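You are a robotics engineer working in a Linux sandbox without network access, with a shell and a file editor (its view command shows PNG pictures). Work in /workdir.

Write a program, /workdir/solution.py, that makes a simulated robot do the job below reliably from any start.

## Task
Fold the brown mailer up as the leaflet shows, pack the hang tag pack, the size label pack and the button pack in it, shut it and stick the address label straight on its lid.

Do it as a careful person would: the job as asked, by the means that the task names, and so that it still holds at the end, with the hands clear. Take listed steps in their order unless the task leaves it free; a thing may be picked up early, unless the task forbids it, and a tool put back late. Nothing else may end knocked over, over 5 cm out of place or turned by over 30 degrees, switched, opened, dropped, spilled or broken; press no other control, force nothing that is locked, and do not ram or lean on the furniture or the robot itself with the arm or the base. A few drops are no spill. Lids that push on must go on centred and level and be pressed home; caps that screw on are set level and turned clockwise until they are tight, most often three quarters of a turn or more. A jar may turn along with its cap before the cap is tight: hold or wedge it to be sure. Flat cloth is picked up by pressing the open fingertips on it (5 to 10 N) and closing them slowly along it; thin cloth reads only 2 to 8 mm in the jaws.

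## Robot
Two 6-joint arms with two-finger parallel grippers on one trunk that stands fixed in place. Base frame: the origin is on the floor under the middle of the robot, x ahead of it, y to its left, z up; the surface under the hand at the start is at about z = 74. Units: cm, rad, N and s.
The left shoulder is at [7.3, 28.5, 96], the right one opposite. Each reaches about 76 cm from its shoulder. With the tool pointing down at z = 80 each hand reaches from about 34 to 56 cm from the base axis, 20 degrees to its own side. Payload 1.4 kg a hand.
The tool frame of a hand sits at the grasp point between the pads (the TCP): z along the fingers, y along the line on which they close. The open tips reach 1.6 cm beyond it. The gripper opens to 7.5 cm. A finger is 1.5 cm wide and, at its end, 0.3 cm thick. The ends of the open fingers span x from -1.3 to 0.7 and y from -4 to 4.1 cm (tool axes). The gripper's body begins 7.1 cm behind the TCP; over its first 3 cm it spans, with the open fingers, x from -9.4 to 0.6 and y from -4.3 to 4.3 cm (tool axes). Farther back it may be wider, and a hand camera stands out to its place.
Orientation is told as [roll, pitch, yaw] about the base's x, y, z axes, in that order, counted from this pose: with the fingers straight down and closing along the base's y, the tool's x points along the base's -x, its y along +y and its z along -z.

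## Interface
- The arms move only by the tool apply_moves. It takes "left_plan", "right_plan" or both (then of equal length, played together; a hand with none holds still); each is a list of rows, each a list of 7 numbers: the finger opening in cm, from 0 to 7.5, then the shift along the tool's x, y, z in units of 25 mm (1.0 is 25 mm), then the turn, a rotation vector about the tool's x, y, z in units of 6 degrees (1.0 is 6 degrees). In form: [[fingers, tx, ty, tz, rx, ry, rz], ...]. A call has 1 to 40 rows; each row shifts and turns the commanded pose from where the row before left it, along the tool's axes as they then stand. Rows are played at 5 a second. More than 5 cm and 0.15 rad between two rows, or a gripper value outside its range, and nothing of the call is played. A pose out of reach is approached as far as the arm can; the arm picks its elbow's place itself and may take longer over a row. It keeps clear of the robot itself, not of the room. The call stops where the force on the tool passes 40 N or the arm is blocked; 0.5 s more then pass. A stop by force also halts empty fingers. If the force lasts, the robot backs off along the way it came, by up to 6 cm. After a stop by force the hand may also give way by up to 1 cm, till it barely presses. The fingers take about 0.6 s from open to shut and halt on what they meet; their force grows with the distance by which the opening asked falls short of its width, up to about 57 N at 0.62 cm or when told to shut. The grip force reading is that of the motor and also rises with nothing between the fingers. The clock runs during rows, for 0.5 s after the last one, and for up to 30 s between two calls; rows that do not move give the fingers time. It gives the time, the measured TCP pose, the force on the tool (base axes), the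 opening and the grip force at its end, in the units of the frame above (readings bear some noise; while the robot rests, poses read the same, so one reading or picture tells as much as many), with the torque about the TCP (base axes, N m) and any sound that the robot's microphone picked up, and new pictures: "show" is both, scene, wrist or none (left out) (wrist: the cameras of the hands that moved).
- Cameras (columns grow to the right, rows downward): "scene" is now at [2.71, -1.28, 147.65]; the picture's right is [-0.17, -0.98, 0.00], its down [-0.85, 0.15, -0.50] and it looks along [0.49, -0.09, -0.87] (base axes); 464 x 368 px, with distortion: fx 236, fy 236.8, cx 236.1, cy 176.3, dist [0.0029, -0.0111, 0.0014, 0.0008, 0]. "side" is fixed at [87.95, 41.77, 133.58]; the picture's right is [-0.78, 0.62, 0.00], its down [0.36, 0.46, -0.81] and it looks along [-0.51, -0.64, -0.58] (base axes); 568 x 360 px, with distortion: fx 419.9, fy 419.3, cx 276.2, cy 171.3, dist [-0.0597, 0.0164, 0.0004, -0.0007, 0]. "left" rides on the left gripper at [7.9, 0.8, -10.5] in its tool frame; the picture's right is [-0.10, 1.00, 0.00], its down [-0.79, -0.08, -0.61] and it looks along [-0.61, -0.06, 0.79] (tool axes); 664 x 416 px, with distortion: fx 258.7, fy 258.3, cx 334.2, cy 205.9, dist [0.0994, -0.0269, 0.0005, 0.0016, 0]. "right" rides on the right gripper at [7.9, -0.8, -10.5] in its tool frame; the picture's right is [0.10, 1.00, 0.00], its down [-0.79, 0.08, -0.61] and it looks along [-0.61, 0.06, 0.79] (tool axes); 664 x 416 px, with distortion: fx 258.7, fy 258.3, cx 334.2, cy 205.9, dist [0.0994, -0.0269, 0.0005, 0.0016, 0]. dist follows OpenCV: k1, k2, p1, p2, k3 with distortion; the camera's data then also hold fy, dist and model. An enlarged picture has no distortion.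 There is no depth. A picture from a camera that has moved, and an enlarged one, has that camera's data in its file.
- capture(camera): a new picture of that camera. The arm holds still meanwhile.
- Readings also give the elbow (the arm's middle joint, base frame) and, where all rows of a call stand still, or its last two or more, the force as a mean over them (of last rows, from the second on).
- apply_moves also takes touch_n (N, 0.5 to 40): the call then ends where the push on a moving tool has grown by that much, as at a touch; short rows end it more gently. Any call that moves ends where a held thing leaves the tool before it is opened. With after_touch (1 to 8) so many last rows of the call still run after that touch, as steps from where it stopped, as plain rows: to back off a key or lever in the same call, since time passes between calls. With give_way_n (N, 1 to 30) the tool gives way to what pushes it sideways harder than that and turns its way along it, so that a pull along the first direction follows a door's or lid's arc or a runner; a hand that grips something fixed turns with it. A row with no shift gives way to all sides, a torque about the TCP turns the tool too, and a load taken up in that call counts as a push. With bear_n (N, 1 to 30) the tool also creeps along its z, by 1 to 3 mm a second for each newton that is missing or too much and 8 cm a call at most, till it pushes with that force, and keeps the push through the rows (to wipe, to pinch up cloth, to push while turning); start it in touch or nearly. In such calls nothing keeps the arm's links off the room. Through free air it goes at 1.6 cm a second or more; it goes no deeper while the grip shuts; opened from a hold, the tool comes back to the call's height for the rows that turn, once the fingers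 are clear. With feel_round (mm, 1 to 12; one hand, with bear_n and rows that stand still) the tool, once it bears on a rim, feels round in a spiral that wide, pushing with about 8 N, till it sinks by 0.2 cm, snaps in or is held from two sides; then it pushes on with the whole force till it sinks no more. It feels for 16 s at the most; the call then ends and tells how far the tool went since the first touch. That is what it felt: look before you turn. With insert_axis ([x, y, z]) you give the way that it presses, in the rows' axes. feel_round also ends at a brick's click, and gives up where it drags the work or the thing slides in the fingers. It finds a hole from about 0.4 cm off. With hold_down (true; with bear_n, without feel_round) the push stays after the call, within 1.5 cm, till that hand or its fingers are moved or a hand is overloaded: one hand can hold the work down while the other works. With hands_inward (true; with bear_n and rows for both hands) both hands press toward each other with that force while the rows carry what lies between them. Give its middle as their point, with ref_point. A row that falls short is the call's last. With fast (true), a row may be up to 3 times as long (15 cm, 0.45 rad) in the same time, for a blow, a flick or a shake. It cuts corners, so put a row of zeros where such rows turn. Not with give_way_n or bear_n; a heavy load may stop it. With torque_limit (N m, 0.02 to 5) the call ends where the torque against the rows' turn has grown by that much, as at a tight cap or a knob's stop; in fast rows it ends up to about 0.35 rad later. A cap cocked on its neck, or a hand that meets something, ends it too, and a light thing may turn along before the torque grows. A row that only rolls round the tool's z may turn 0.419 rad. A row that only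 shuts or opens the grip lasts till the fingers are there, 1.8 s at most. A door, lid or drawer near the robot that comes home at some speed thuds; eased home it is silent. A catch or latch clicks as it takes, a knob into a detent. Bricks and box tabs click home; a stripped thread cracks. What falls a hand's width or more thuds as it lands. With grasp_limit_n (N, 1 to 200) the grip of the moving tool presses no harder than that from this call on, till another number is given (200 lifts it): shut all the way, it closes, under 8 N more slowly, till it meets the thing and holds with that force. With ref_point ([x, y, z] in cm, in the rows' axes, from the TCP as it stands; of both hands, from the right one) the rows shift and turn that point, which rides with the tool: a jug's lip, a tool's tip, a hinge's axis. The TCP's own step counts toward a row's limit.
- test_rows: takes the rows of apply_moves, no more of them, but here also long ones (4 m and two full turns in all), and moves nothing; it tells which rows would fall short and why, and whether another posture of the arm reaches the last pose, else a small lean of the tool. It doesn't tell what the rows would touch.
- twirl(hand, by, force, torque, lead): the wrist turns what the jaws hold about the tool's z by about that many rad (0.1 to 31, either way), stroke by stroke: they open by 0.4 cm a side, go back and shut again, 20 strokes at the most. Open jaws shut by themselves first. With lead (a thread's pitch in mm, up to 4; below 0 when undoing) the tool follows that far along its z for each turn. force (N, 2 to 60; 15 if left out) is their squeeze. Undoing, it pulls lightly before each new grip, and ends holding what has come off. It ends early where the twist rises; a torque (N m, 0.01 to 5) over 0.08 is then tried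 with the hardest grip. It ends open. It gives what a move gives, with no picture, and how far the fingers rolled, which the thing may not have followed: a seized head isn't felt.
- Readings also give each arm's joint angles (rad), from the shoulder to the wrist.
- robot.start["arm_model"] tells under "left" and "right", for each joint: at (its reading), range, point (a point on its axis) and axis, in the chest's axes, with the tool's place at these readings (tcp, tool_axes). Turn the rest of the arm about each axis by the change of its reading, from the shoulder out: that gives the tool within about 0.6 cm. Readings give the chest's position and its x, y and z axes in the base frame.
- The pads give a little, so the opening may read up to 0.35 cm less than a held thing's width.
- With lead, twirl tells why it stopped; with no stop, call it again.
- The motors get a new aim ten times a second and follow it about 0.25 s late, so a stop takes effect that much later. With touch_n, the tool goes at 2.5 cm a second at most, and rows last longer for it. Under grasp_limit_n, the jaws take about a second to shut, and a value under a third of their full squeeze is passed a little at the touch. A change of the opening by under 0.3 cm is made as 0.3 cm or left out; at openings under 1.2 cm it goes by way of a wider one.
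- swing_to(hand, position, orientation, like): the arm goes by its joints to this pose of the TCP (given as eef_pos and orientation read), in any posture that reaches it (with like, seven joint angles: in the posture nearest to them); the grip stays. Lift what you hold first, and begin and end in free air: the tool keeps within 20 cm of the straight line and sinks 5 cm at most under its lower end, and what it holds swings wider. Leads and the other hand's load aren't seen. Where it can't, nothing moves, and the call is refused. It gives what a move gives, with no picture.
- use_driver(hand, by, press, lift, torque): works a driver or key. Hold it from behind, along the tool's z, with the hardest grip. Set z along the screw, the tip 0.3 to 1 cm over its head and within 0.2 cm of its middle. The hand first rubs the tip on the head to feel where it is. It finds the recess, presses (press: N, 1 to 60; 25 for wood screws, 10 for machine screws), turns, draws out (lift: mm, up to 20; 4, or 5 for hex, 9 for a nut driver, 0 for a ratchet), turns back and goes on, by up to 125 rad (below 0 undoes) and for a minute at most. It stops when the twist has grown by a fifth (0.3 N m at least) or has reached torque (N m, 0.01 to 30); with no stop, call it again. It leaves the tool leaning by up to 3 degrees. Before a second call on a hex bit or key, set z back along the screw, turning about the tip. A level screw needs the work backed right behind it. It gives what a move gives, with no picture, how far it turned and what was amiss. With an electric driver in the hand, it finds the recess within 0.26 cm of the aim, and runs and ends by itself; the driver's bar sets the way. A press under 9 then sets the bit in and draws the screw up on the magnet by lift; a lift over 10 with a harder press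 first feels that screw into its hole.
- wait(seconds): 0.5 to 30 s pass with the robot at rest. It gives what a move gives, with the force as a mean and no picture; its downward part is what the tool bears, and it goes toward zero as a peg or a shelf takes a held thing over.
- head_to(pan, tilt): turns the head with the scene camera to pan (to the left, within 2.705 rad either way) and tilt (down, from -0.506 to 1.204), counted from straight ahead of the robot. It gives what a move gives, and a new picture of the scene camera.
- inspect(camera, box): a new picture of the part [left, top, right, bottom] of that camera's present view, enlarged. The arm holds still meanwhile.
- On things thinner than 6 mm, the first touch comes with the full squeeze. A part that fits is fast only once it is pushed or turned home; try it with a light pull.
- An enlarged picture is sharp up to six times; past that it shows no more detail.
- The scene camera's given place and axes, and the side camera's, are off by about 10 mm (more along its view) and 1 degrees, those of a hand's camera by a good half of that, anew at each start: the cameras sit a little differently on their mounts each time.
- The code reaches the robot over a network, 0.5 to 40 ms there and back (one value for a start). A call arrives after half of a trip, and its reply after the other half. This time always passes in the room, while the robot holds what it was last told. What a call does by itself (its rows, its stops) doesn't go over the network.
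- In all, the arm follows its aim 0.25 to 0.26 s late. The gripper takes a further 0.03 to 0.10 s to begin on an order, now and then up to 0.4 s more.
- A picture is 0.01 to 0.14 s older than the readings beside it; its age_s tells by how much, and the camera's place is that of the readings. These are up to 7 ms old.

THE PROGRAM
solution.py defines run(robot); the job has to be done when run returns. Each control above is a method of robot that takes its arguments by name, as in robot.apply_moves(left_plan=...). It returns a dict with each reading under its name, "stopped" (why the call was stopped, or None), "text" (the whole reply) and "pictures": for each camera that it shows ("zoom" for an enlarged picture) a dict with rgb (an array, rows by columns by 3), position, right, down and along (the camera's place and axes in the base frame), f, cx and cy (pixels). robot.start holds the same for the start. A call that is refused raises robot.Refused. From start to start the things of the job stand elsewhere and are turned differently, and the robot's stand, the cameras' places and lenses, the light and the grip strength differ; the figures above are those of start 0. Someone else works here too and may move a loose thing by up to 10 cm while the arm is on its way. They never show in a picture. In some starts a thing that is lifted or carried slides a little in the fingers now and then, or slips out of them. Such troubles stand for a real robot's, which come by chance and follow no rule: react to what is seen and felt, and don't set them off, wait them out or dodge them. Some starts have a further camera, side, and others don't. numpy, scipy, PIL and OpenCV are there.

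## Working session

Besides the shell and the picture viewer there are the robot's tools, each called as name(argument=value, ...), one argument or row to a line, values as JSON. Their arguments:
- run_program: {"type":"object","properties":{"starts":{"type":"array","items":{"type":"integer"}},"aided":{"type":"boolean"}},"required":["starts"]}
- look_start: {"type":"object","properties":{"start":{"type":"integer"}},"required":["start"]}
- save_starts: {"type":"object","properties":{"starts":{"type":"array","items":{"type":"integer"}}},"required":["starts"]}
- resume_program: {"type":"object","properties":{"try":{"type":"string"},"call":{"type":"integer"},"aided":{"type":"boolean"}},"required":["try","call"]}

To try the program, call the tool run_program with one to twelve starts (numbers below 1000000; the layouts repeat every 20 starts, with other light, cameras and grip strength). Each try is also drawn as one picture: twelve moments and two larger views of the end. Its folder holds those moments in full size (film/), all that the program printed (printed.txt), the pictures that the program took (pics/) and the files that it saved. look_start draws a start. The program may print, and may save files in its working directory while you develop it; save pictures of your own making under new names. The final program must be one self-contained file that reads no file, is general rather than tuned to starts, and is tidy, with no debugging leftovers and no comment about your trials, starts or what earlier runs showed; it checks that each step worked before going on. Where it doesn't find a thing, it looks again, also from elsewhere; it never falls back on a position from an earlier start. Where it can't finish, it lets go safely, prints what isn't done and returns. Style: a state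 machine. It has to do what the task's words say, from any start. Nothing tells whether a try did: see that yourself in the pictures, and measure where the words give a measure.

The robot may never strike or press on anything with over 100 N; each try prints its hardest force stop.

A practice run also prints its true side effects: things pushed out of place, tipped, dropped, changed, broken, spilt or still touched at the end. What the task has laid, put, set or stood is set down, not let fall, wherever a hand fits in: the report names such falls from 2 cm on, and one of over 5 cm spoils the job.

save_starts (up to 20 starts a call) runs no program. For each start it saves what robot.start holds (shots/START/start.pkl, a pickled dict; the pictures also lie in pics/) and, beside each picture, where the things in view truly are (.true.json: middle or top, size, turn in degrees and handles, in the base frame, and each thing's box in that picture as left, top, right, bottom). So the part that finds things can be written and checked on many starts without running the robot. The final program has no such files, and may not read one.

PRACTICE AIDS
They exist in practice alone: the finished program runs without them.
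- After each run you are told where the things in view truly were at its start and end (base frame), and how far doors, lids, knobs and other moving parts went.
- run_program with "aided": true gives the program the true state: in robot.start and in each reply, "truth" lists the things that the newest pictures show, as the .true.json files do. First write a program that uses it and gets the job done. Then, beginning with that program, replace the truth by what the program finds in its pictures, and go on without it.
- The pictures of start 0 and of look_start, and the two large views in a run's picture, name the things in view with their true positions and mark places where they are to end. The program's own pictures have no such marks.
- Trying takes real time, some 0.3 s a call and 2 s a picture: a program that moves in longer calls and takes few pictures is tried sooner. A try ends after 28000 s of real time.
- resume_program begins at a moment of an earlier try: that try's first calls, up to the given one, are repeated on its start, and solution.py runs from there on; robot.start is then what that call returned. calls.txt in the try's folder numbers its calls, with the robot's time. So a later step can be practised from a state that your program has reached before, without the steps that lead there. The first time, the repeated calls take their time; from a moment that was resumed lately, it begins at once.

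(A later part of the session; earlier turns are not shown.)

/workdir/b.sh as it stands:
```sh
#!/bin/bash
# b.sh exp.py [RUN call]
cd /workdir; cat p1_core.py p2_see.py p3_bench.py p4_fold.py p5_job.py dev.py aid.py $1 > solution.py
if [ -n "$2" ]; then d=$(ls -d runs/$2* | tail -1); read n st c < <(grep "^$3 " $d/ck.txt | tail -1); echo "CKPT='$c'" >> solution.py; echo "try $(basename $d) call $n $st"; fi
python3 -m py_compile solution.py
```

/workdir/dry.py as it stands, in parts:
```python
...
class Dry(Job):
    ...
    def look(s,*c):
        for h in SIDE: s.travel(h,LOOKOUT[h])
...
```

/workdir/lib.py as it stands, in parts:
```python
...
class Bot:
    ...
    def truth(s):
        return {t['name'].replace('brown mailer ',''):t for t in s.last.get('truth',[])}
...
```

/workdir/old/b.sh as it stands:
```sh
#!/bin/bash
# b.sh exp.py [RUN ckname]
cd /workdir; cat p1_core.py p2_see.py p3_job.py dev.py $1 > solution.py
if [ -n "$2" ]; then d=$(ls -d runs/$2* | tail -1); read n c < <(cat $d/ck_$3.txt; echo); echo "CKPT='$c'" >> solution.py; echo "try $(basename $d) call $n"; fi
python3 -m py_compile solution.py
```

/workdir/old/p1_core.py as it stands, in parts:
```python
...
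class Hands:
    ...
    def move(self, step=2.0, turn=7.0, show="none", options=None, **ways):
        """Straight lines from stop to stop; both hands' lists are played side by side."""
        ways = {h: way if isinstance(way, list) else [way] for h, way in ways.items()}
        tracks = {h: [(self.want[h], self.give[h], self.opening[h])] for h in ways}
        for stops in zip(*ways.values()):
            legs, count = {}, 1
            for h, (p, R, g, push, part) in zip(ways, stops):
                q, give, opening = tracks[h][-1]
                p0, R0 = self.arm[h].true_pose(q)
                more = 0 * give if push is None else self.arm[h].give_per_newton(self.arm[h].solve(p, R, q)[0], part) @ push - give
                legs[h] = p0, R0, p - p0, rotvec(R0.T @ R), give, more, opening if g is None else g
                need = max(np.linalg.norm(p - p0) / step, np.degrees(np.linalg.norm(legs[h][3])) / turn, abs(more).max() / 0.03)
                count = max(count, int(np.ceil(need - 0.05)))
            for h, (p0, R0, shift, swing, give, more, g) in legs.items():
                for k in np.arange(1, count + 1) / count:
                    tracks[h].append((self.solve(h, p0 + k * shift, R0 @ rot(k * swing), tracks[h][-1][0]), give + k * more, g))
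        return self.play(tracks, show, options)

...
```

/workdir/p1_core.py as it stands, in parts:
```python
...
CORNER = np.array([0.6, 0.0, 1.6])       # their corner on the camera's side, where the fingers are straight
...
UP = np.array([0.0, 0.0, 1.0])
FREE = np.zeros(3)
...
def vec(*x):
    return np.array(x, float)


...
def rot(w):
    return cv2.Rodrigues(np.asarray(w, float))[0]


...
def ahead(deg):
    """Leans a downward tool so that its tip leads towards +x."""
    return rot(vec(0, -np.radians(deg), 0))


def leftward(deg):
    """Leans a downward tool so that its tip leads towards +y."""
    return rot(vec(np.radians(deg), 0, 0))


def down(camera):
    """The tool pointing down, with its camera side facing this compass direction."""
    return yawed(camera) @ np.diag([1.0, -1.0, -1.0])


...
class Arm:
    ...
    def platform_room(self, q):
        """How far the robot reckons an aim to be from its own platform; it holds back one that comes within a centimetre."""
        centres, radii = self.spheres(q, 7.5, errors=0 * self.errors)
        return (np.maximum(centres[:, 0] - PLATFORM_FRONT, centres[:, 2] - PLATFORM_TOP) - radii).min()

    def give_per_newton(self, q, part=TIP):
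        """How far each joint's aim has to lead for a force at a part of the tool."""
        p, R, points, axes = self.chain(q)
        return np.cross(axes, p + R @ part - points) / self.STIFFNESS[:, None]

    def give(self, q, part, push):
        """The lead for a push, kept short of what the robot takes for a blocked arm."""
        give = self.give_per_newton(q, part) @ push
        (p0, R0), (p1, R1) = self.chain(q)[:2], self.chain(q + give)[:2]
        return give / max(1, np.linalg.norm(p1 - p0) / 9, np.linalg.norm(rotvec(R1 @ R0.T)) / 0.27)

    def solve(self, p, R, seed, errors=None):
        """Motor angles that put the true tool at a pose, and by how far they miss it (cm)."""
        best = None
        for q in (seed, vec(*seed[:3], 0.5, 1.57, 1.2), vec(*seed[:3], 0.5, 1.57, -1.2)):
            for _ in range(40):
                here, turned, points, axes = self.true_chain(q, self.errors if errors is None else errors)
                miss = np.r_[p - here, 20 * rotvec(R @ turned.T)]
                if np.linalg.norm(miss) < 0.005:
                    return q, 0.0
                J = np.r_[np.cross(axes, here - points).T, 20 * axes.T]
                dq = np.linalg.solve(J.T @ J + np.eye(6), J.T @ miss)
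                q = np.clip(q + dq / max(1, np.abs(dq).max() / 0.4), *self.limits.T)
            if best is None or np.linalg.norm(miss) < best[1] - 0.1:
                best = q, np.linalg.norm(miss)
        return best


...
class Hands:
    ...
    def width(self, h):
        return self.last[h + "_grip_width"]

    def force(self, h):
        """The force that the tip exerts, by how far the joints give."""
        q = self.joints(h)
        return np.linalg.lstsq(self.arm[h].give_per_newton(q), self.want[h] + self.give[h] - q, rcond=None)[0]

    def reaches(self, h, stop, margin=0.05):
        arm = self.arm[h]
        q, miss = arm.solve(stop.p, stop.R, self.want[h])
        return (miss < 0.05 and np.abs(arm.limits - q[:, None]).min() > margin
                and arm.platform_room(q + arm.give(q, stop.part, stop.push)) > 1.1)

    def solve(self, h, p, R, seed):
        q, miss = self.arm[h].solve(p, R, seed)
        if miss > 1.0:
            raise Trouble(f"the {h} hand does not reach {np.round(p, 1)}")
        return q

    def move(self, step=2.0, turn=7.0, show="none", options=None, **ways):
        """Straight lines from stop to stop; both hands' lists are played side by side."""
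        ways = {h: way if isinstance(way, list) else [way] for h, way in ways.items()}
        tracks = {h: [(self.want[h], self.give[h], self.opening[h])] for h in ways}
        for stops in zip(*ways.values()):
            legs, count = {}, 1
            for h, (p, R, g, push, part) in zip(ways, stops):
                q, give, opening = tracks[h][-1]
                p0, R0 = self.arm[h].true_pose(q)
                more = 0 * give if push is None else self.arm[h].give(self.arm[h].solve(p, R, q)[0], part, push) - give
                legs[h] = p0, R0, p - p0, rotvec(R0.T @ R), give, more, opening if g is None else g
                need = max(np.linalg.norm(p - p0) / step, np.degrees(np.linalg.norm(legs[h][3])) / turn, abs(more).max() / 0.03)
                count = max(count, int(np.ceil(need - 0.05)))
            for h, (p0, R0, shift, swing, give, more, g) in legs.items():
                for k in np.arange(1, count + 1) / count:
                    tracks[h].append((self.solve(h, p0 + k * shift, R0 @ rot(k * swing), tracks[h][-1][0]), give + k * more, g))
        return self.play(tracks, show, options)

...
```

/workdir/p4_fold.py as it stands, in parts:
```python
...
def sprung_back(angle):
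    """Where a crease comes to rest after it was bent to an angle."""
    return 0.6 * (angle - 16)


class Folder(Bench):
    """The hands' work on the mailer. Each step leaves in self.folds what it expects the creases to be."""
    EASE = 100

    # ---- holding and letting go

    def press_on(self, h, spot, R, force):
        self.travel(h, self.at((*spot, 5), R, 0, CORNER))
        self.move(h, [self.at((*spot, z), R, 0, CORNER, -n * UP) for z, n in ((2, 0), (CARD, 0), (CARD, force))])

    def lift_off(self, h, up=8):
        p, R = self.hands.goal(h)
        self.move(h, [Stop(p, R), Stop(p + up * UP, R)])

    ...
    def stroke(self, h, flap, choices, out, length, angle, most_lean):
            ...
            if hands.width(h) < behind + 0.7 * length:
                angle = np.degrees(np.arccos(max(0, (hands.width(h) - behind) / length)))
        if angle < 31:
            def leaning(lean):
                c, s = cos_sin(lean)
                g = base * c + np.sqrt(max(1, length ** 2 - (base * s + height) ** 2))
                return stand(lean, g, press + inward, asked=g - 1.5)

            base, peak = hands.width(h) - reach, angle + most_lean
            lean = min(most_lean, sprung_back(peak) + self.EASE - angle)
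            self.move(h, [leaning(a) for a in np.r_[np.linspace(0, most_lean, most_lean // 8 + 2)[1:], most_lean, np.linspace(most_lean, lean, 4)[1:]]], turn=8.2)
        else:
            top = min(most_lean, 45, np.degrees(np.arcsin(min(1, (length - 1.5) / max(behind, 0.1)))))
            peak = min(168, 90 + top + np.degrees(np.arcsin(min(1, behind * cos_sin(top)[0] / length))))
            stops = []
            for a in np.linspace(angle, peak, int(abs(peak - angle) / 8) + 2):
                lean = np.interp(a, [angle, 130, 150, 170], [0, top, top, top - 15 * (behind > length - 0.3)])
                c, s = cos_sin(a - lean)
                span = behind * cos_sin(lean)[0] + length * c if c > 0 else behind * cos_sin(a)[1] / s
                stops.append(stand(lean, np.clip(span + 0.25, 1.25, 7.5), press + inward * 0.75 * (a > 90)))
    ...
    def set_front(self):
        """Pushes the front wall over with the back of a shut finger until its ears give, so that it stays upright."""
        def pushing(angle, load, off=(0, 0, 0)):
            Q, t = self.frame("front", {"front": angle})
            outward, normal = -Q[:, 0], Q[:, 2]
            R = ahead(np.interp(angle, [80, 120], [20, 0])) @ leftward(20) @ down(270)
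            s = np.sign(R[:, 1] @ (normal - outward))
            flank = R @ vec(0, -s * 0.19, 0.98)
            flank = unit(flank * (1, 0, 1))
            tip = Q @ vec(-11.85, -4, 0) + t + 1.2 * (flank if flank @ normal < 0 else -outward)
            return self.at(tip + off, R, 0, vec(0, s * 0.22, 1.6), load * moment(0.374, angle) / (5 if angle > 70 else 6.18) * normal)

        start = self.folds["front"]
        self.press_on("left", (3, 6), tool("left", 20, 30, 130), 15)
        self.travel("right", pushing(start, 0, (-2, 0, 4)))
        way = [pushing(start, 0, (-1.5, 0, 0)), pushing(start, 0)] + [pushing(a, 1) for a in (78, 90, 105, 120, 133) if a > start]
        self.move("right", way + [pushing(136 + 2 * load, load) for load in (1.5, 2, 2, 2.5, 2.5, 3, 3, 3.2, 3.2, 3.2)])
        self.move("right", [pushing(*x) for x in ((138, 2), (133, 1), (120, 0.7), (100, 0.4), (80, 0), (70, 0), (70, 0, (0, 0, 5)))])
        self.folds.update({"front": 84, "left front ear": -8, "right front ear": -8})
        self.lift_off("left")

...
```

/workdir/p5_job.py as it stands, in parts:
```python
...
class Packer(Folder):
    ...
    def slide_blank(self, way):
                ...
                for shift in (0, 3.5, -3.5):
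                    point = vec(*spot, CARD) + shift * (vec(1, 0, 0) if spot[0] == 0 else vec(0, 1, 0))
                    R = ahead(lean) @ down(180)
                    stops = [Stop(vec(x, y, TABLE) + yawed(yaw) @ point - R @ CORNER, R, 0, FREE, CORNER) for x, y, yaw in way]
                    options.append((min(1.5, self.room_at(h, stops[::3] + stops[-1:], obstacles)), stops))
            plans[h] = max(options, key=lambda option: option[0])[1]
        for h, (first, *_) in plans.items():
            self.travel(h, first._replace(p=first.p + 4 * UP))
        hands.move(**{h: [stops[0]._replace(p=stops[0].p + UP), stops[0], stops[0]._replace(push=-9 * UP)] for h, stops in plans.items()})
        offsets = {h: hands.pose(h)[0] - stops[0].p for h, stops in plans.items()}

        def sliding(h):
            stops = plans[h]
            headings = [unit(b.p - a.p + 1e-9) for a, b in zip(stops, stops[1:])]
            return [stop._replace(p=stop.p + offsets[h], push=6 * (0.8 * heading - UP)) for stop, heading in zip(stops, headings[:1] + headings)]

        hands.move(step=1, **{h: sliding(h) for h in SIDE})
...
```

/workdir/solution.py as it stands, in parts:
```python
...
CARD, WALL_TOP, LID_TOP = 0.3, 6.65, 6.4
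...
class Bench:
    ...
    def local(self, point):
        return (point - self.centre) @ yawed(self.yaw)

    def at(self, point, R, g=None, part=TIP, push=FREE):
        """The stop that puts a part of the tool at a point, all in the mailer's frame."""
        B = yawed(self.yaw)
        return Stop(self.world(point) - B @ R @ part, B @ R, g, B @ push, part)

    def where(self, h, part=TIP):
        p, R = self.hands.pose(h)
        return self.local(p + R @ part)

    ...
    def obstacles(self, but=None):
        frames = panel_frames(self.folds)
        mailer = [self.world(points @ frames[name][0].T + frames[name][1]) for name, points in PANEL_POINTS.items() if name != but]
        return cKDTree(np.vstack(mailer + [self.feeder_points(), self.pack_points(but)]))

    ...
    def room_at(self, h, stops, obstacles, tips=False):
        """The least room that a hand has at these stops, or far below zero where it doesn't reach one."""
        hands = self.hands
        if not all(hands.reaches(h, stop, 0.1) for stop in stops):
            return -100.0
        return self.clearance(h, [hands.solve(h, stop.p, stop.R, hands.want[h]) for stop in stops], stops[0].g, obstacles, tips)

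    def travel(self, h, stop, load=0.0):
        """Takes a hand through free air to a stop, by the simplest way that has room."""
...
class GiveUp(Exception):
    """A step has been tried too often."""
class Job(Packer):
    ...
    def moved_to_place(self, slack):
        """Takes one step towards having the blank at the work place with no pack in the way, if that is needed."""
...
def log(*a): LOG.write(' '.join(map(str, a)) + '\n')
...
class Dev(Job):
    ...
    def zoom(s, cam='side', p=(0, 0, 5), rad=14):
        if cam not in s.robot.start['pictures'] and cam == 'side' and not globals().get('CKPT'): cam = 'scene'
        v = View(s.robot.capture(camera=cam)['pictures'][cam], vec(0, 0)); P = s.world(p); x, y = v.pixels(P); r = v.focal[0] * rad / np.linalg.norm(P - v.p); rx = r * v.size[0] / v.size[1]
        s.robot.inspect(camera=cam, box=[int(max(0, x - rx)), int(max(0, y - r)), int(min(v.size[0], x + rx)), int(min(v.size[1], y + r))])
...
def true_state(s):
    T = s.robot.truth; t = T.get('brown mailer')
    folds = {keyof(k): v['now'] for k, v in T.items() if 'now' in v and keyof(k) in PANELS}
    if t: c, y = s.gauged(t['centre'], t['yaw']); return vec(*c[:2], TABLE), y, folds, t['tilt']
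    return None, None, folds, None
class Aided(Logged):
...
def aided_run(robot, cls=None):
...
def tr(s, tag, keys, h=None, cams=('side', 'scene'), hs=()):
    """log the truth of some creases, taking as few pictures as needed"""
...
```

```bash
cd /workdir && python3 - <<'E'
import re
s=open('p1_core.py').read()
a=s.index('    def give(self, q, part, push):'); b=s.index('    def solve(self, p, R, seed, errors=None):')
s=s[:a]+s[b:]
s=s.replace("arm.platform_room(q + arm.give(q, stop.part, stop.push))","arm.platform_room(q + arm.give_per_newton(q, stop.part) @ stop.push)")
s=s.replace("self.arm[h].give(self.arm[h].solve(p, R, q)[0], part, push) - give","self.arm[h].give_per_newton(self.arm[h].solve(p, R, q)[0], part) @ push - give")
open('p1_core.py','w').write(s)
s=open('p4_fold.py').read()
s=s.replace('    EASE = 100\n','')
s=s.replace("""            base, peak = hands.width(h) - reach, angle + most_lean
            lean = min(most_lean, sprung_back(peak) + self.EASE - angle)
            self.move(h, [leaning(a) for a in np.r_[np.linspace(0, most_lean, most_lean // 8 + 2)[1:], most_lean, np.linspace(most_lean, lean, 4)[1:]]], turn=8.2)
""","""            base, peak, lean = hands.width(h) - reach, angle + most_lean, most_lean
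            self.move(h, [leaning(a) for a in [*np.linspace(0, lean, lean // 8 + 2)[1:], lean, lean]], turn=8.2)
""")
s=s.replace("R = ahead(np.interp(angle, [80, 120], [20, 0])) @ leftward(20) @ down(270)","R = ahead(np.interp(angle, [75, 115], [20, 38])) @ leftward(10) @ down(270)")
open('p4_fold.py','w').write(s)
E
grep -n "arm.give(\|\.give(" p*.py dry.py
cat > x.py <<'E'
TESTROWS = 1
class X(Aided):
    def raise_front(s):
        for v, skew in ((3.5, 25), (-3.5, 25), (3.5, 12), (-3.5, 12), (-3.5, 0), (3.5, 25)):
            s.trial(v, skew); s.look()
            while s.moved_to_place(2): pass
        raise GiveUp('x')
    def trial(self, v, skew):
        h, out, R, crease, length = 'right', vec(-1, 0, 0), leftward(skew) @ down(270), (-5.67, v), 6.18
        hands = self.hands; axis, press, inward = np.cross(out, UP), -12 * UP, -4 * out
        def heel(g): return vec(0.6, -np.sign(R[:, 1] @ out) * g / 2, 1.6)
        def stand(lean, g, push=FREE, up=0.0, asked=None): return self.at(foot + up * UP, rot(axis * np.radians(lean)) @ R, asked or g, heel(g), push)
        def footing(): return vec(*self.where(h, heel(hands.width(h)))[:2], CARD)
        def st(t):
            g = hands.width(h); self.robot.truth.clear(); self.robot.capture(camera='right'); c, y, f, _ = true_state(self)
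            log('  ', t, 'A', self.where(h, heel(g)), 'B', self.where(h, heel(-g)), 'g', g, 'gf', hands.last['right_grasp_force'], 'f', hands.force(h).round(1), 'front', f.get('front'), c if c is None else self.local(c)[:2])
        foot = vec(*crease, CARD) - 0.72 * out
        log('TRIAL', v, skew, self.centre, 'room', [round(self.room_at(h, [stand(a, 6.5, press + inward)], self.obstacles(but='front')), 1) for a in (-4, 25, 35, 40, 45, 50)])
        self.travel(h, stand(-4.5, 7.5, up=3))
        self.move(h, [stand(-4.5, 7.5, up=0.9), stand(-4.5, 7.5), stand(-4.5, 7.5, press)]); st('press')
        foot = footing(); behind = (vec(*crease, CARD) - foot) @ out
        catching = zip(np.linspace(-4.5, -1, 9), np.linspace(0.3, 3, 9).clip(None, 1))
        self.move(h, [stand(a, 7.2, press + k * inward, asked=behind + 1) for a, k in catching], options=dict(grasp_limit_n=5)); st('catch')
        g = hands.width(h)
        self.move(h, [stand(a, g, press + inward, asked=g - 1.5) for a in (6, 12, 12)]); st('lean')
        foot = footing()
        self.move(h, [stand(12, g, press) for g in np.linspace(hands.width(h), 7.5, 4)[[1, 2, 3, 3]]], options=dict(grasp_limit_n=200))
        foot = footing()
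        self.move(h, [stand(12, 7.5), stand(12, 7.5, up=1.5), stand(6, 7.5, up=6)])
    def free_hands(s): pass
    def recover(s): raise GiveUp('x')
def run(robot): aided_run(robot, X)
E
./b.sh x.py 097_start12 454; cp solution.py s12.py
cat > x2.py <<'E'
TESTROWS = 1
class X(Aided):
    def set_front(s):
        mv = s.move
        def move(h, stops, **k):
            r = mv(h, stops, **k)
            if h == 'right' and isinstance(stops, list) and len(stops) > 12:
                s.tr('pushed', ['front', 'left front ear'], 'right', hs=('left', 'right')); s.zoom('scene', (0, 0, 4), 16)
            return r
        s.move = move
        for i in range(2):
            Aided.set_front(s); s.look('front')
        raise GiveUp('x')
    def free_hands(s): pass
    def recover(s): raise GiveUp('x')
def run(robot): aided_run(robot, X)
E
./b.sh x2.py 097_start14 453
```

```text
try 097_start12 call 454 FRONT_WALL
try 097_start14 call 453 FRONT_WALL
```

resume_program(
  try="097_start14",
  call=453,
  aided=true,
)

```text
start 14: the program ran to its end; ended at 445 s after 10 calls; force stops 1, the hardest at 40 N; side effects: parcel front is still touched; picture: runs/099_start14/film.png
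truly, at the start (base frame, cm): brown mailer middle [41.5, -3.3, 74.1], turned -79.0 degrees; hang tag pack middle [57.6, -28.7, 74.8], turned -165.0 degrees; brown mailer inside top [41.9, -3.2, 74.3], turned -79.0 degrees; size label pack middle [74.4, -24.7, 74.8], turned 171.0 degrees; button pack middle [37.8, -33.5, 74.8], turned 111.0 degrees; address label middle [54.2, 25.5, 81.5], turned -53.0 degrees; brown mailer left front ear middle [30.9, 5.8, 74.1], turned to -0.0 degrees (shut 90.0, open 0.0); brown mailer right front ear middle [35.2, -15.8, 74.1], turned to -0.0 degrees (shut 90.0, open 0.0); brown mailer right wall top middle [44.6, -18.5, 74.1], turned to 0.0 degrees (shut 90.0, open 0.0); brown mailer right outer wall middle [43.9, -15.1, 74.1], turned to -0.0 degrees (shut 90.0, open 0.0); brown mailer right inner wall middle [45.3, -21.9, 74.1], turned to 0.0 degrees (shut 90.0, open 0.0); brown mailer left outer wall middle [39.2, 8.4, 74.1], turned to -0.0 degrees (shut 90.0, open 0.0); brown mailer front wall middle [33.0, -5.0, 74.1], turned to 0.0 degrees (shut 90.0, open 0.0); brown mailer left wall top middle [38.5, 11.9, 74.1], turned to 0.0 degrees (shut 90.0, open 0.0); brown mailer left inner wall middle [37.8, 15.2, 74.1], turned to 0.0 degrees (shut 90.0, open 0.0); brown mailer right back ear middle [52.2, -12.4, 74.1], turned to 0.0 degrees (shut 90.0, open 0.0)
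truly, at the end (base frame, cm): brown mailer middle [39.4, -4.5, 74.1], turned -90.0 degrees; hang tag pack middle [57.6, -28.7, 74.8], turned -165.0 degrees; brown mailer inside top [39.8, -4.5, 74.3], turned -90.0 degrees; size label pack middle [74.4, -24.7, 74.8], turned 171.0 degrees; button pack middle [37.8, -33.5, 74.8], turned 111.0 degrees; address label middle [54.2, 25.5, 81.5], turned -53.0 degrees; brown mailer front wall middle [35.9, -4.5, 76.4], turned to 133.2 degrees (shut 90.0, open 0.0); brown mailer left outer wall middle [39.4, 7.5, 74.2], turned to 0.3 degrees (shut 90.0, open 0.0); brown mailer left back ear middle [48.1, 4.2, 76.6], turned to 85.0 degrees (shut 90.0, open 0.0); brown mailer right front ear middle [35.8, -15.5, 76.4], turned to -0.3 degrees (shut 90.0, open 0.0); brown mailer left front ear middle [35.8, 6.5, 76.4], turned to -0.4 degrees (shut 90.0, open 0.0); brown mailer back wall middle [48.2, -4.5, 74.1], turned to 0.0 degrees (shut 90.0, open 0.0); brown mailer right outer wall middle [39.4, -16.5, 74.2], turned to 0.2 degrees (shut 90.0, open 0.0); brown mailer left wall top middle [39.4, 11.0, 74.2], turned to -0.0 degrees (shut 90.0, open 0.0); brown mailer left inner wall middle [39.4, 14.0, 75.8], turned to 30.9 degrees (shut 90.0, open 0.0); brown mailer right wall top middle [39.4, -20.0, 74.2], turned to -0.3 degrees (shut 90.0, open 0.0)
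truly, parts that move: brown mailer left front ear turns from 90 (shut) to 0 (open) degrees: -0 at the start, -0.4 to -0 on the way, -0.4 at the end; brown mailer right front ear turns from 90 (shut) to 0 (open) degrees: -0 at the start, -0.3 to -0 on the way, -0.3 at the end; brown mailer right wall top turns from 90 (shut) to 0 (open) degrees: 0 at the start, -0.3 to 0 on the way, -0.3 at the end; brown mailer right outer wall turns from 90 (shut) to 0 (open) degrees: -0 at the start, -0 to 0.2 on the way, 0.2 at the end; brown mailer right inner wall turns from 90 (shut) to 0 (open) degrees: 0 at the start, 0 to 30.8 on the way, 30.8 at the end; brown mailer left outer wall turns from 90 (shut) to 0 (open) degrees: -0 at the start, -0 to 0.3 on the way, 0.3 at the end; brown mailer front wall turns from 90 (shut) to 0 (open) degrees: 0 at the start, 0 to 133.2 on the way, 133.2 at the end; brown mailer left wall top turns from 90 (shut) to 0 (open) degrees: 0 at the start, 0 to 0 on the way, -0 at the end
```

```bash
cd /workdir && cat runs/099_start14/log.txt | cut -c1-300; ls runs/099_start14/ runs/099_start14/pics; tail -12 runs/099_start14/calls.txt
```

```text
- 453 set_front
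   STOP 463 stopped in row 15 (left hand): the force on the tool passed its limit at 40 N (the readings are from after the stop); the commanded pose is now the measured one
PRINT While raising the front wall: stopped in row 15 (left hand): the force on the tool passed its limit at 40 N (the readings are from after the stop); the commanded pose is now the measured one
PRINT Gave up x. Not done: raising the front wall; folding the front ears; creasing the outer walls; locking the side walls; packing the packs; folding the lid's wings; shutting the lid; sticking the label on
END FRONT_WALL 463 445.1
runs/099_start14/:
calls.txt
ck.txt
film
film.png
log.txt
pics
printed.txt
solution.py

runs/099_start14/pics:
498_right.json
498_right.png
452 433.8 s apply_moves
453 434.6 s apply_moves
454 434.6 s test_rows
455 436.5 s apply_moves
456 437.3 s swing_to
457 437.3 s test_rows
458 439.2 s apply_moves
459 439.2 s test_rows
460 440.9 s apply_moves
461 441.7 s swing_to
462 441.7 s test_rows
463 445.1 s apply_moves
```

View /workdir/runs/099_start14/film.png

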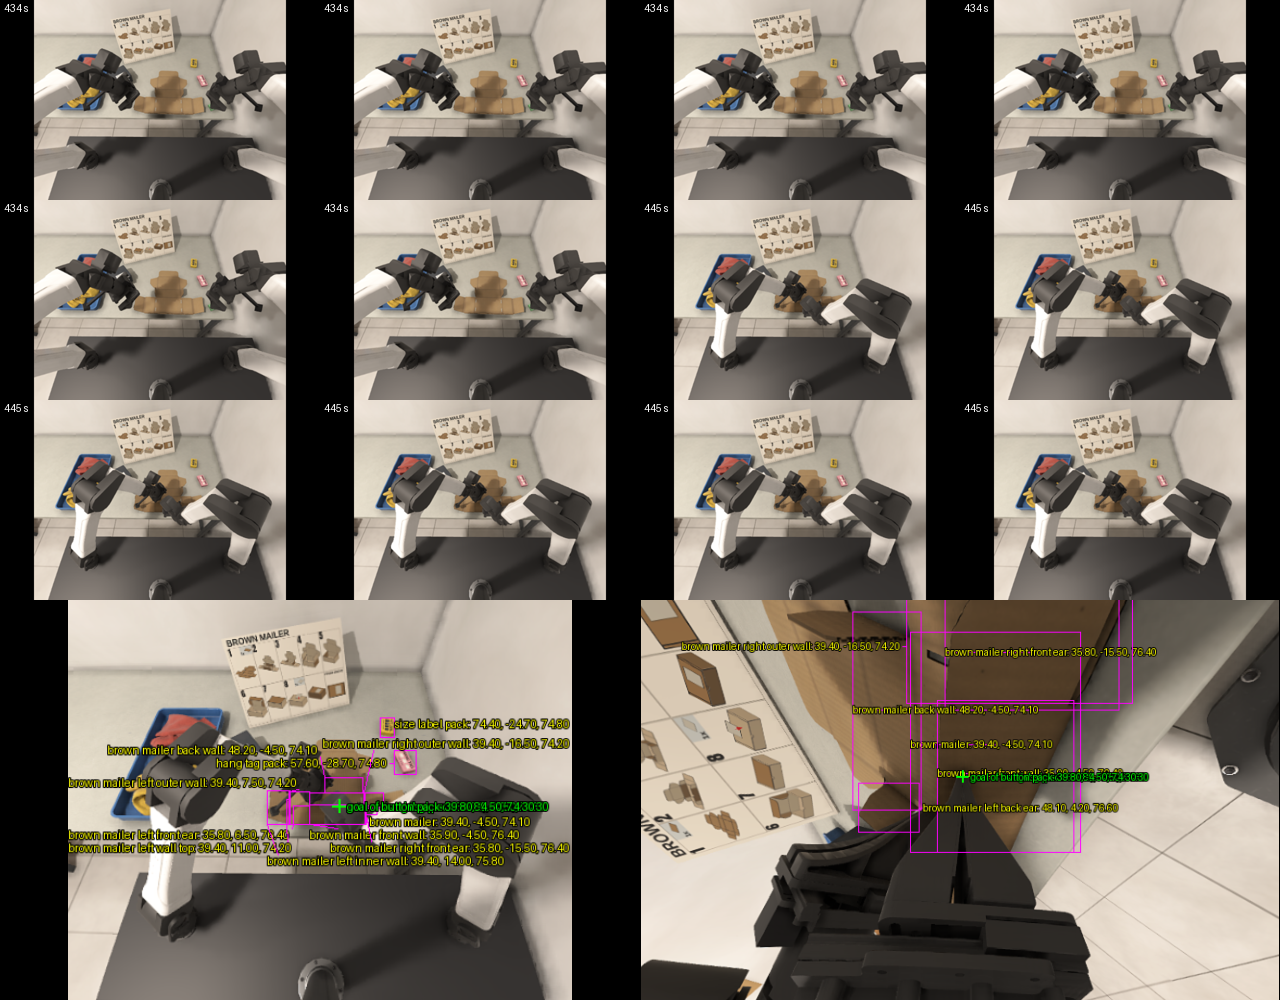

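```bash
cd /workdir && grep gauge runs/097_start14/log.txt | cut -c1-200; cat > x2.py <<'E'
TESTROWS = 0
class X(Aided):
    def set_front(s):
        mv = s.move
        def move(h, stops, **k):
            if h == 'right' and isinstance(stops, list) and len(stops) > 12:
                mv(h, stops[:6], **k); s.tr('120', ['front'], 'right', hs=('left', 'right'))
                for i in (6, 7, 8, 10, 12, 14):
                    mv(h, stops[i:i + 1], **k); s.tr(f'push{i}', ['front', 'right front ear'], 'right', hs=('left', 'right'))
                    if i == 7: s.zoom('side', (0, 0, 4), 12); s.robot.capture(camera='left')
                return
            return mv(h, stops, **k)
        s.move = move
        Aided.set_front(s); s.look('front')
        raise GiveUp('x')
    def free_hands(s): pass
    def recover(s): s.tr('stopped', ['front'], hs=('left', 'right')); s.zoom('side', (0, 0, 4), 12); raise GiveUp('x')
def run(robot): aided_run(robot, X)
E
./b.sh x2.py 097_start14 453
```

```text
gauge (array([41.5, -3.3, 74. ]), array([41.15, -3.23, 74.  ]), np.float64(-0.0008105346404931879)) bounds 29.5 85 -44
try 097_start14 call 453 FRONT_WALL
```

resume_program(
  try="097_start14",
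  call=453,
  aided=true,
)

```text
start 14: the program ran to its end; ended at 461 s after 32 calls; force stops 0; side effects: none; picture: runs/100_start14/film.png
truly, at the start (base frame, cm): brown mailer middle [41.5, -3.3, 74.1], turned -79.0 degrees; hang tag pack middle [57.6, -28.7, 74.8], turned -165.0 degrees; brown mailer inside top [41.9, -3.2, 74.3], turned -79.0 degrees; size label pack middle [74.4, -24.7, 74.8], turned 171.0 degrees; button pack middle [37.8, -33.5, 74.8], turned 111.0 degrees; address label middle [54.2, 25.5, 81.5], turned -53.0 degrees; brown mailer left front ear middle [30.9, 5.8, 74.1], turned to -0.0 degrees (shut 90.0, open 0.0); brown mailer right front ear middle [35.2, -15.8, 74.1], turned to -0.0 degrees (shut 90.0, open 0.0); brown mailer right wall top middle [44.6, -18.5, 74.1], turned to 0.0 degrees (shut 90.0, open 0.0); brown mailer right outer wall middle [43.9, -15.1, 74.1], turned to -0.0 degrees (shut 90.0, open 0.0); brown mailer right inner wall middle [45.3, -21.9, 74.1], turned to 0.0 degrees (shut 90.0, open 0.0); brown mailer left outer wall middle [39.2, 8.4, 74.1], turned to -0.0 degrees (shut 90.0, open 0.0); brown mailer front wall middle [33.0, -5.0, 74.1], turned to 0.0 degrees (shut 90.0, open 0.0); brown mailer left wall top middle [38.5, 11.9, 74.1], turned to 0.0 degrees (shut 90.0, open 0.0); brown mailer left inner wall middle [37.8, 15.2, 74.1], turned to 0.0 degrees (shut 90.0, open 0.0); brown mailer right back ear middle [52.2, -12.4, 74.1], turned to 0.0 degrees (shut 90.0, open 0.0)
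truly, at the end (base frame, cm): brown mailer middle [38.7, -4.7, 74.1], turned -90.0 degrees; hang tag pack middle [57.6, -28.7, 74.8], turned -165.0 degrees; brown mailer inside top [39.1, -4.7, 74.3], turned -90.0 degrees; size label pack middle [74.4, -24.7, 74.8], turned 171.0 degrees; button pack middle [37.8, -33.5, 74.8], turned 111.0 degrees; address label middle [54.2, 25.5, 81.5], turned -53.0 degrees; brown mailer right front ear middle [32.2, -15.7, 77.1], turned to -7.2 degrees (shut 90.0, open 0.0); brown mailer left front ear middle [32.3, 6.3, 77.1], turned to -7.2 degrees (shut 90.0, open 0.0); brown mailer right inner wall middle [38.6, -23.2, 75.7], turned to 30.8 degrees (shut 90.0, open 0.0); brown mailer left inner wall middle [38.7, 13.7, 75.8], turned to 31.0 degrees (shut 90.0, open 0.0); brown mailer right wall top middle [38.6, -20.2, 74.2], turned to -0.3 degrees (shut 90.0, open 0.0); brown mailer left wall top middle [38.7, 10.8, 74.2], turned to -0.0 degrees (shut 90.0, open 0.0); brown mailer right outer wall middle [38.6, -16.7, 74.2], turned to 0.1 degrees (shut 90.0, open 0.0); brown mailer left outer wall middle [38.7, 7.3, 74.2], turned to 0.0 degrees (shut 90.0, open 0.0); brown mailer front wall middle [32.6, -4.7, 77.2], turned to 81.7 degrees (shut 90.0, open 0.0); brown mailer right back ear middle [47.3, -13.5, 76.6], turned to 83.5 degrees (shut 90.0, open 0.0)
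truly, parts that move: brown mailer left front ear turns from 90 (shut) to 0 (open) degrees: -0 at the start, -22.7 to -0 on the way, -7.2 at the end; brown mailer right front ear turns from 90 (shut) to 0 (open) degrees: -0 at the start, -22.7 to -0 on the way, -7.2 at the end; brown mailer right wall top turns from 90 (shut) to 0 (open) degrees: 0 at the start, -0.3 to 0 on the way, -0.3 at the end; brown mailer right outer wall turns from 90 (shut) to 0 (open) degrees: -0 at the start, -0 to 0.1 on the way, 0.1 at the end; brown mailer right inner wall turns from 90 (shut) to 0 (open) degrees: 0 at the start, 0 to 30.8 on the way, 30.8 at the end; brown mailer left outer wall turns from 90 (shut) to 0 (open) degrees: -0 at the start, -0 to 0.1 on the way, 0 at the end; brown mailer front wall turns from 90 (shut) to 0 (open) degrees: 0 at the start, 0 to 145 on the way, 81.7 at the end; brown mailer left wall top turns from 90 (shut) to 0 (open) degrees: 0 at the start, 0 to 0 on the way, -0 at the end
```

```bash
cd /workdir && cat runs/100_start14/log.txt | cut -c1-300 | grep -v PRINT; ls runs/100_start14/pics | grep png
```

```text
- 453 set_front
  TR 460 120 front=123.0 box [38.1 -4.5] -1 0 | l g=0.00 gf=38 tip=[3.15 5.96 0.49] f=[  1.  -1. -16.] read=[-1.  1. 17.] | r g=0.00 gf=41 tip=[-2.9  -4.21  4.71] f=[ 3.  0. -1.] read=[-2.  1.  0.]
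  TR 462 push6 front=134.7 rfe=-0.4 box [38.1 -4.5] -1 0 | l g=0.00 gf=38 tip=[3.16 5.96 0.49] f=[  1.  -1. -16.] read=[-2.  0. 16.] | r g=0.00 gf=41 tip=[-2.13 -4.2   4.06] f=[ 3.  0. -3.] read=[-4. -2.  5.]
  TR 464 push7 front=137.9 rfe=-5.6 box [38.1 -4.5] -1 0 | l g=0.00 gf=39 tip=[3.16 5.95 0.49] f=[  1.  -1. -16.] read=[-2.  1. 17.] | r g=0.00 gf=41 tip=[-1.87 -4.22  3.83] f=[ 6.  1. -8.] read=[-4. -0.  6.]
  TR 469 push8 front=140.4 rfe=-10.9 box [38.1 -4.5] -1 0 | l g=0.00 gf=39 tip=[3.16 5.95 0.49] f=[  1.  -1. -16.] read=[-2.  1. 17.] | r g=0.00 gf=42 tip=[-1.72 -4.23  3.65] f=[ 6.  0. -8.] read=[-5. -1.  7.]
  TR 471 push10 front=142.4 rfe=-15.5 box [38.2 -4.5] -0 0 | l g=0.00 gf=39 tip=[3.17 5.94 0.49] f=[  0.  -1. -15.] read=[-2.  2. 17.] | r g=0.00 gf=40 tip=[-1.58 -4.25  3.52] f=[ 7.  0. -9.] read=[-6.  0.  8.]
  TR 473 push12 front=144.0 rfe=-20.0 box [38.2 -4.6] -0 0 | l g=0.00 gf=39 tip=[3.19 5.95 0.48] f=[  0.  -1. -15.] read=[-1.  2. 17.] | r g=0.00 gf=41 tip=[-1.45 -4.26  3.41] f=[  8.   0. -10.] read=[-6. -2.  8.]
  TR 475 push14 front=145.0 rfe=-22.7 box [38.2 -4.6] -0 0 | l g=0.00 gf=38 tip=[3.19 5.94 0.47] f=[  0.  -1. -15.] read=[-2.  1. 17.] | r g=0.00 gf=41 tip=[-1.37 -4.27  3.34] f=[  7.  -0. -10.] read=[-6.  1.  9.]
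  LOOK 485 t=461 [38.3 -4.6] -0  | pred front=84 | rfe=-7 lfe=-7 ri=31 li=31 front=82 rbe=84 | hidden back lid tuck lbe lw rw
label in box frame [15.5 30.2  7.5] 37.0 0
END FRONT_WALL 485 460.7
498_right.png
505_right.png
507_right.png
509_right.png
510_side.png
511_zoom.png
512_left.png
514_right.png
516_right.png
518_right.png
520_right.png
528_scene.png
529_zoom.png
530_left.png
531_right.png
```

```bash
cd /workdir && cat > x2.py <<'E'
TESTROWS = 0
class X(Aided):
    def set_front(s):
        mv = s.move; po = s.press_on
        for mode, hold in (('cut', 15), ('cut2', 15), ('all', 15), ('all', 9), ('slow', 15)):
            def move(h, stops, **k):
                if h == 'right' and isinstance(stops, list) and len(stops) > 12:
                    n = len(stops) - 10
                    if mode == 'cut': parts = [stops[:n], stops[n:]]
                    elif mode == 'cut2': parts = [stops[:n + 2], stops[n + 2:]]
                    elif mode == 'slow': parts = [[x for x in stops for _ in range(2)]]
                    else: parts = [stops]
                    for p in parts:
                        try: mv(h, p, **k)
                        finally: s.tr(mode, ['front', 'right front ear'], 'right', hs=('left', 'right'))
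                    return
                return mv(h, stops, **k)
            s.move = move; s.press_on = lambda h, spot, R, f: po(h, spot, R, hold)
            try: Aided.set_front(s)
            except Trouble:
                log(s.hands.last['text'][:700]); s.lift_off('right'); s.lift_off('left')
            s.look('front')
        raise GiveUp('x')
    def free_hands(s): pass
def run(robot): aided_run(robot, X)
E
./b.sh x2.py 097_start14 453
```

```text
try 097_start14 call 453 FRONT_WALL
```

resume_program(
  try="097_start14",
  call=453,
  aided=true,
)

```text
start 14: the program ran to its end; ended at 542 s after 85 calls; force stops 1, the hardest at 40 N; side effects: none; picture: runs/101_start14/film.png
truly, at the start (base frame, cm): brown mailer middle [41.5, -3.3, 74.1], turned -79.0 degrees; hang tag pack middle [57.6, -28.7, 74.8], turned -165.0 degrees; brown mailer inside top [41.9, -3.2, 74.3], turned -79.0 degrees; size label pack middle [74.4, -24.7, 74.8], turned 171.0 degrees; button pack middle [37.8, -33.5, 74.8], turned 111.0 degrees; address label middle [54.2, 25.5, 81.5], turned -53.0 degrees; brown mailer left front ear middle [30.9, 5.8, 74.1], turned to -0.0 degrees (shut 90.0, open 0.0); brown mailer right front ear middle [35.2, -15.8, 74.1], turned to -0.0 degrees (shut 90.0, open 0.0); brown mailer right wall top middle [44.6, -18.5, 74.1], turned to 0.0 degrees (shut 90.0, open 0.0); brown mailer right outer wall middle [43.9, -15.1, 74.1], turned to -0.0 degrees (shut 90.0, open 0.0); brown mailer right inner wall middle [45.3, -21.9, 74.1], turned to 0.0 degrees (shut 90.0, open 0.0); brown mailer left outer wall middle [39.2, 8.4, 74.1], turned to -0.0 degrees (shut 90.0, open 0.0); brown mailer front wall middle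 [33.0, -5.0, 74.1], turned to 0.0 degrees (shut 90.0, open 0.0); brown mailer left wall top middle [38.5, 11.9, 74.1], turned to 0.0 degrees (shut 90.0, open 0.0); brown mailer left inner wall middle [37.8, 15.2, 74.1], turned to 0.0 degrees (shut 90.0, open 0.0); brown mailer right back ear middle [52.2, -12.4, 74.1], turned to 0.0 degrees (shut 90.0, open 0.0)
truly, at the end (base frame, cm): brown mailer middle [39.2, -5.0, 74.2], turned -88.0 degrees; hang tag pack middle [57.6, -28.7, 74.8], turned -165.0 degrees; brown mailer inside top [39.6, -5.0, 74.3], turned -88.0 degrees; size label pack middle [74.4, -24.7, 74.8], turned 171.0 degrees; button pack middle [37.8, -33.5, 74.8], turned 111.0 degrees; address label middle [54.2, 25.5, 81.5], turned -53.0 degrees; brown mailer right front ear middle [33.3, -16.2, 77.1], turned to -10.9 degrees (shut 90.0, open 0.0); brown mailer left front ear middle [32.4, 5.7, 77.1], turned to -10.9 degrees (shut 90.0, open 0.0); brown mailer left inner wall middle [38.4, 13.5, 75.8], turned to 30.8 degrees (shut 90.0, open 0.0); brown mailer right inner wall middle [39.9, -23.5, 75.7], turned to 30.6 degrees (shut 90.0, open 0.0); brown mailer left wall top middle [38.6, 10.5, 74.2], turned to -0.0 degrees (shut 90.0, open 0.0); brown mailer right wall top middle [39.8, -20.5, 74.2], turned to -0.3 degrees (shut 90.0, open 0.0); brown mailer right outer wall middle [39.7, -17.0, 74.2], turned to 0.1 degrees (shut 90.0, open 0.0); brown mailer left outer wall middle [38.7, 7.0, 74.2], turned to 0.6 degrees (shut 90.0, open 0.0); brown mailer front wall middle [33.3, -5.2, 77.3], turned to 85.9 degrees (shut 90.0, open 0.0); brown mailer left back ear middle [47.5, 4.1, 76.6], turned to 84.9 degrees (shut 90.0, open 0.0)
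truly, parts that move: brown mailer left front ear turns from 90 (shut) to 0 (open) degrees: -0 at the start, -27.1 to -0 on the way, -10.9 at the end; brown mailer right front ear turns from 90 (shut) to 0 (open) degrees: -0 at the start, -27.1 to -0 on the way, -10.9 at the end; brown mailer right wall top turns from 90 (shut) to 0 (open) degrees: 0 at the start, -0.3 to 0 on the way, -0.3 at the end; brown mailer right outer wall turns from 90 (shut) to 0 (open) degrees: -0 at the start, -0 to 0.5 on the way, 0.1 at the end; brown mailer right inner wall turns from 90 (shut) to 0 (open) degrees: 0 at the start, 0 to 30.8 on the way, 30.6 at the end; brown mailer left outer wall turns from 90 (shut) to 0 (open) degrees: -0 at the start, -0 to 0.6 on the way, 0.6 at the end; brown mailer front wall turns from 90 (shut) to 0 (open) degrees: 0 at the start, 0 to 146.3 on the way, 85.9 at the end; brown mailer left wall top turns from 90 (shut) to 0 (open) degrees: 0 at the start, 0 to 0 on the way, -0 at the end
```

```bash
cd /workdir && cat runs/101_start14/log.txt | cut -c1-250 | grep -v PRINT
```

```text
- 453 set_front
  TR 460 cut front=134.3 rfe=-0.2 box [38.1 -4.5] -1 0 | l g=0.00 gf=38 tip=[3.15 5.95 0.49] f=[  1.  -1. -16.] read=[-1.  1. 17.] | r g=0.00 gf=41 tip=[-2.12 -4.2   4.08] f=[ 3.  0. -3.] read=[-3. -0.  2.]
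  TR 462 cut front=143.7 rfe=-19.5 box [38.4 -4.6] 1 0 | l g=0.00 gf=39 tip=[3.22 5.93 0.49] f=[  0.  -1. -15.] read=[-2.  1. 17.] | r g=0.00 gf=41 tip=[-1.19 -4.3   3.44] f=[  6.  -0. -10.] read=[-6.  0.  9.]
  LOOK 472 t=459 [38.4 -4.7] 1  | pred front=84 | rfe=-6 lfe=-6 li=31 ri=31 front=79 rbe=84 | hidden back lid tuck lbe lw rw
- 472 set_front
  TR 479 cut2 front=141.2 rfe=-13.6 box [38.4 -4.7] 1 0 | l g=0.00 gf=36 tip=[3.09 5.94 0.48] f=[  0.  -0. -15.] read=[-2.  3. 18.] | r g=0.00 gf=41 tip=[-1.66 -4.11  3.81] f=[ 7.  0. -8.] read=[-5. -0.  6.]
  TR 481 cut2 front=145.9 rfe=-25.5 box [38.5 -4.7] 1 0 | l g=0.00 gf=36 tip=[3.11 5.93 0.48] f=[  0.  -0. -15.] read=[-2.  2. 18.] | r g=0.00 gf=41 tip=[-1.33 -4.16  3.47] f=[  7.  -0. -10.] read=[-6.  1.  9.]
  LOOK 491 t=483 [38.5 -4.7] 1  | pred front=84 | rfe=-9 lfe=-9 li=31 ri=31 front=84 rbe=84 | hidden back lid tuck lbe lw rw
- 491 set_front
  TR 498 all front=146.3 rfe=-26.8 box [38.5 -4.7] 1 0 | l g=0.00 gf=38 tip=[3.08 5.87 0.49] f=[  0.  -0. -15.] read=[-1.  2. 16.] | r g=0.00 gf=35 tip=[-1.34 -4.11  3.4 ] f=[  7.  -0. -10.] read=[-6.  0.  8.]
  LOOK 508 t=506 [38.6 -4.8] 1  | pred front=84 | rfe=-10 lfe=-10 li=31 ri=31 front=85 rbe=83 | hidden back lid tuck lbe lw rw
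- 508 set_front
  TR 515 all front=146.3 rfe=-27.1 box [38.8 -4.9] 2 0 | l g=0.00 gf=41 tip=[3.19 5.81 0.64] f=[  1.  -1. -10.] read=[-0.  1.  8.] | r g=0.00 gf=39 tip=[-0.94 -4.05  3.53] f=[ 4. -1. -8.] read=[-4.  1.  8.]
  LOOK 525 t=528 [38.8 -4.9] 2  | pred front=84 | rfe=-11 lfe=-11 li=31 ri=31 front=86 rbe=83 | hidden back lid tuck lbe lw rw
- 525 set_front
   STOP 528 stopped in row 5 (left hand): the force on the tool passed its limit at 40 N (the readings are from after the stop); the commanded pose is now the measured one
time_s: 532.6
left_eef_pos: [41.5, 1.38, 76.21]
left_orientation: [-0.084, -0.614, -0.838]
left_contact_force: [-1.4, 1.2, 0.0]
left_wrist_torque: [0.01, 0.0, 0.02]
left_grip_width: 0.0
left_grasp_force: 0.1
left_joint angles: [0.621, 0.672, 0.0, 1.946, -0.065, 1.365, -0.182]
left_elbow: [21.01, 19.3, 116.71]
right_eef_pos: [29.5, -24.31, 98.04]
right_orientation: [-0.009, -0.476, 1.026]
right_contact_force: [0.5, 0.6, -0.3]
right_wrist_torque: [0.01, -0.06, 0.01]
right_grip_width: 7.5
right_grasp_force: 0.1
right_joint angles: [0.12, -0.304, 0.0, 2.087, 1.042, 1.208, -0.845]
right_elbow: [0.19, -30.69, 121.2]
left joints allow a turn about the tool's z of: [1.92, -2.269]
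chest position: [-0
  LOOK 538 t=542 [38.8 -4.9] 2  | pred front=86 | rfe=-11 lfe=-11 li=31 ri=31 front=86 lbe=85 | hidden back lid tuck lw rbe rw
label in box frame [16.06 29.96  7.5 ] 35.0 0
END FRONT_WALL 538 542.3
```

```bash
cd /workdir
python3 - <<'E'
s=open('p4_fold.py').read()
s=s.replace("""        self.travel(h, self.at((*spot, 5), R, 0, CORNER))
        self.move(h, [self.at((*spot, z), R, 0, CORNER, -n * UP) for z, n in ((2, 0), (CARD, 0), (CARD, force))])
""","""        self.travel(h, self.at((*spot, 5), R, 0, CORNER))
        self.move(h, landing(self.at((*spot, CARD), R, 0, CORNER, -force * UP)))
""")
s=s.replace('''class Folder(Bench):
''','''def landing(stop):
    """The stops that bring a hand down slowly, since a bump counts as a high force."""
    hovering = [stop._replace(p=stop.p + up * UP, push=FREE) for up in (1.2, 0.8, 0.5, 0.25, 0)]
    return hovering + [stop._replace(push=share * stop.push) for share in (0.15, 0.35, 1)]


class Folder(Bench):
''')
s=s.replace("self.move(h, [stand(-4.5, 7.5, up=0.9), stand(-4.5, 7.5), stand(-4.5, 7.5, press)])","self.move(h, landing(stand(-4.5, 7.5, press)))")
s=s.replace("""        way = [pushing(start, 0, (-1.5, 0, 0)), pushing(start, 0)] + [pushing(a, 1) for a in (78, 90, 105, 120, 133) if a > start]
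        self.move("right", way + [pushing(136 + 2 * load, load) for load in (1.5, 2, 2, 2.5, 2.5, 3, 3, 3.2, 3.2, 3.2)])
""","""        self.move("right", [pushing(start, 0, (back, 0, 0)) for back in (-1.5, -0.7, 0)]
                  + [pushing(a, 1) for a in (72, 80, 90, 100, 110, 118, 124, 128, 131, 133) if a > start])
        for loads in ((1.2, 1.4, 1.7, 2), (2.3, 2.6, 2.9, 3.2, 3.2, 3.2)):
            self.move("right", [pushing(133 + 3.5 * load, load) for load in loads])
""")
open('p4_fold.py','w').write(s)
s=open('p5_job.py').read()
s=s.replace("hands.move(**{h: [stops[0]._replace(p=stops[0].p + UP), stops[0], stops[0]._replace(push=-9 * UP)] for h, stops in plans.items()})","hands.move(**{h: landing(stops[0]._replace(push=-9 * UP)) for h, stops in plans.items()})")
open('p5_job.py','w').write(s)
s=open('x.py').read()
s=s.replace("self.move(h, [stand(-4.5, 7.5, up=0.9), stand(-4.5, 7.5), stand(-4.5, 7.5, press)])","self.move(h, landing(stand(-4.5, 7.5, press)))")
open('x.py','w').write(s)
E
./b.sh x.py 097_start12 454
```

```text
try 097_start12 call 454 FRONT_WALL
```

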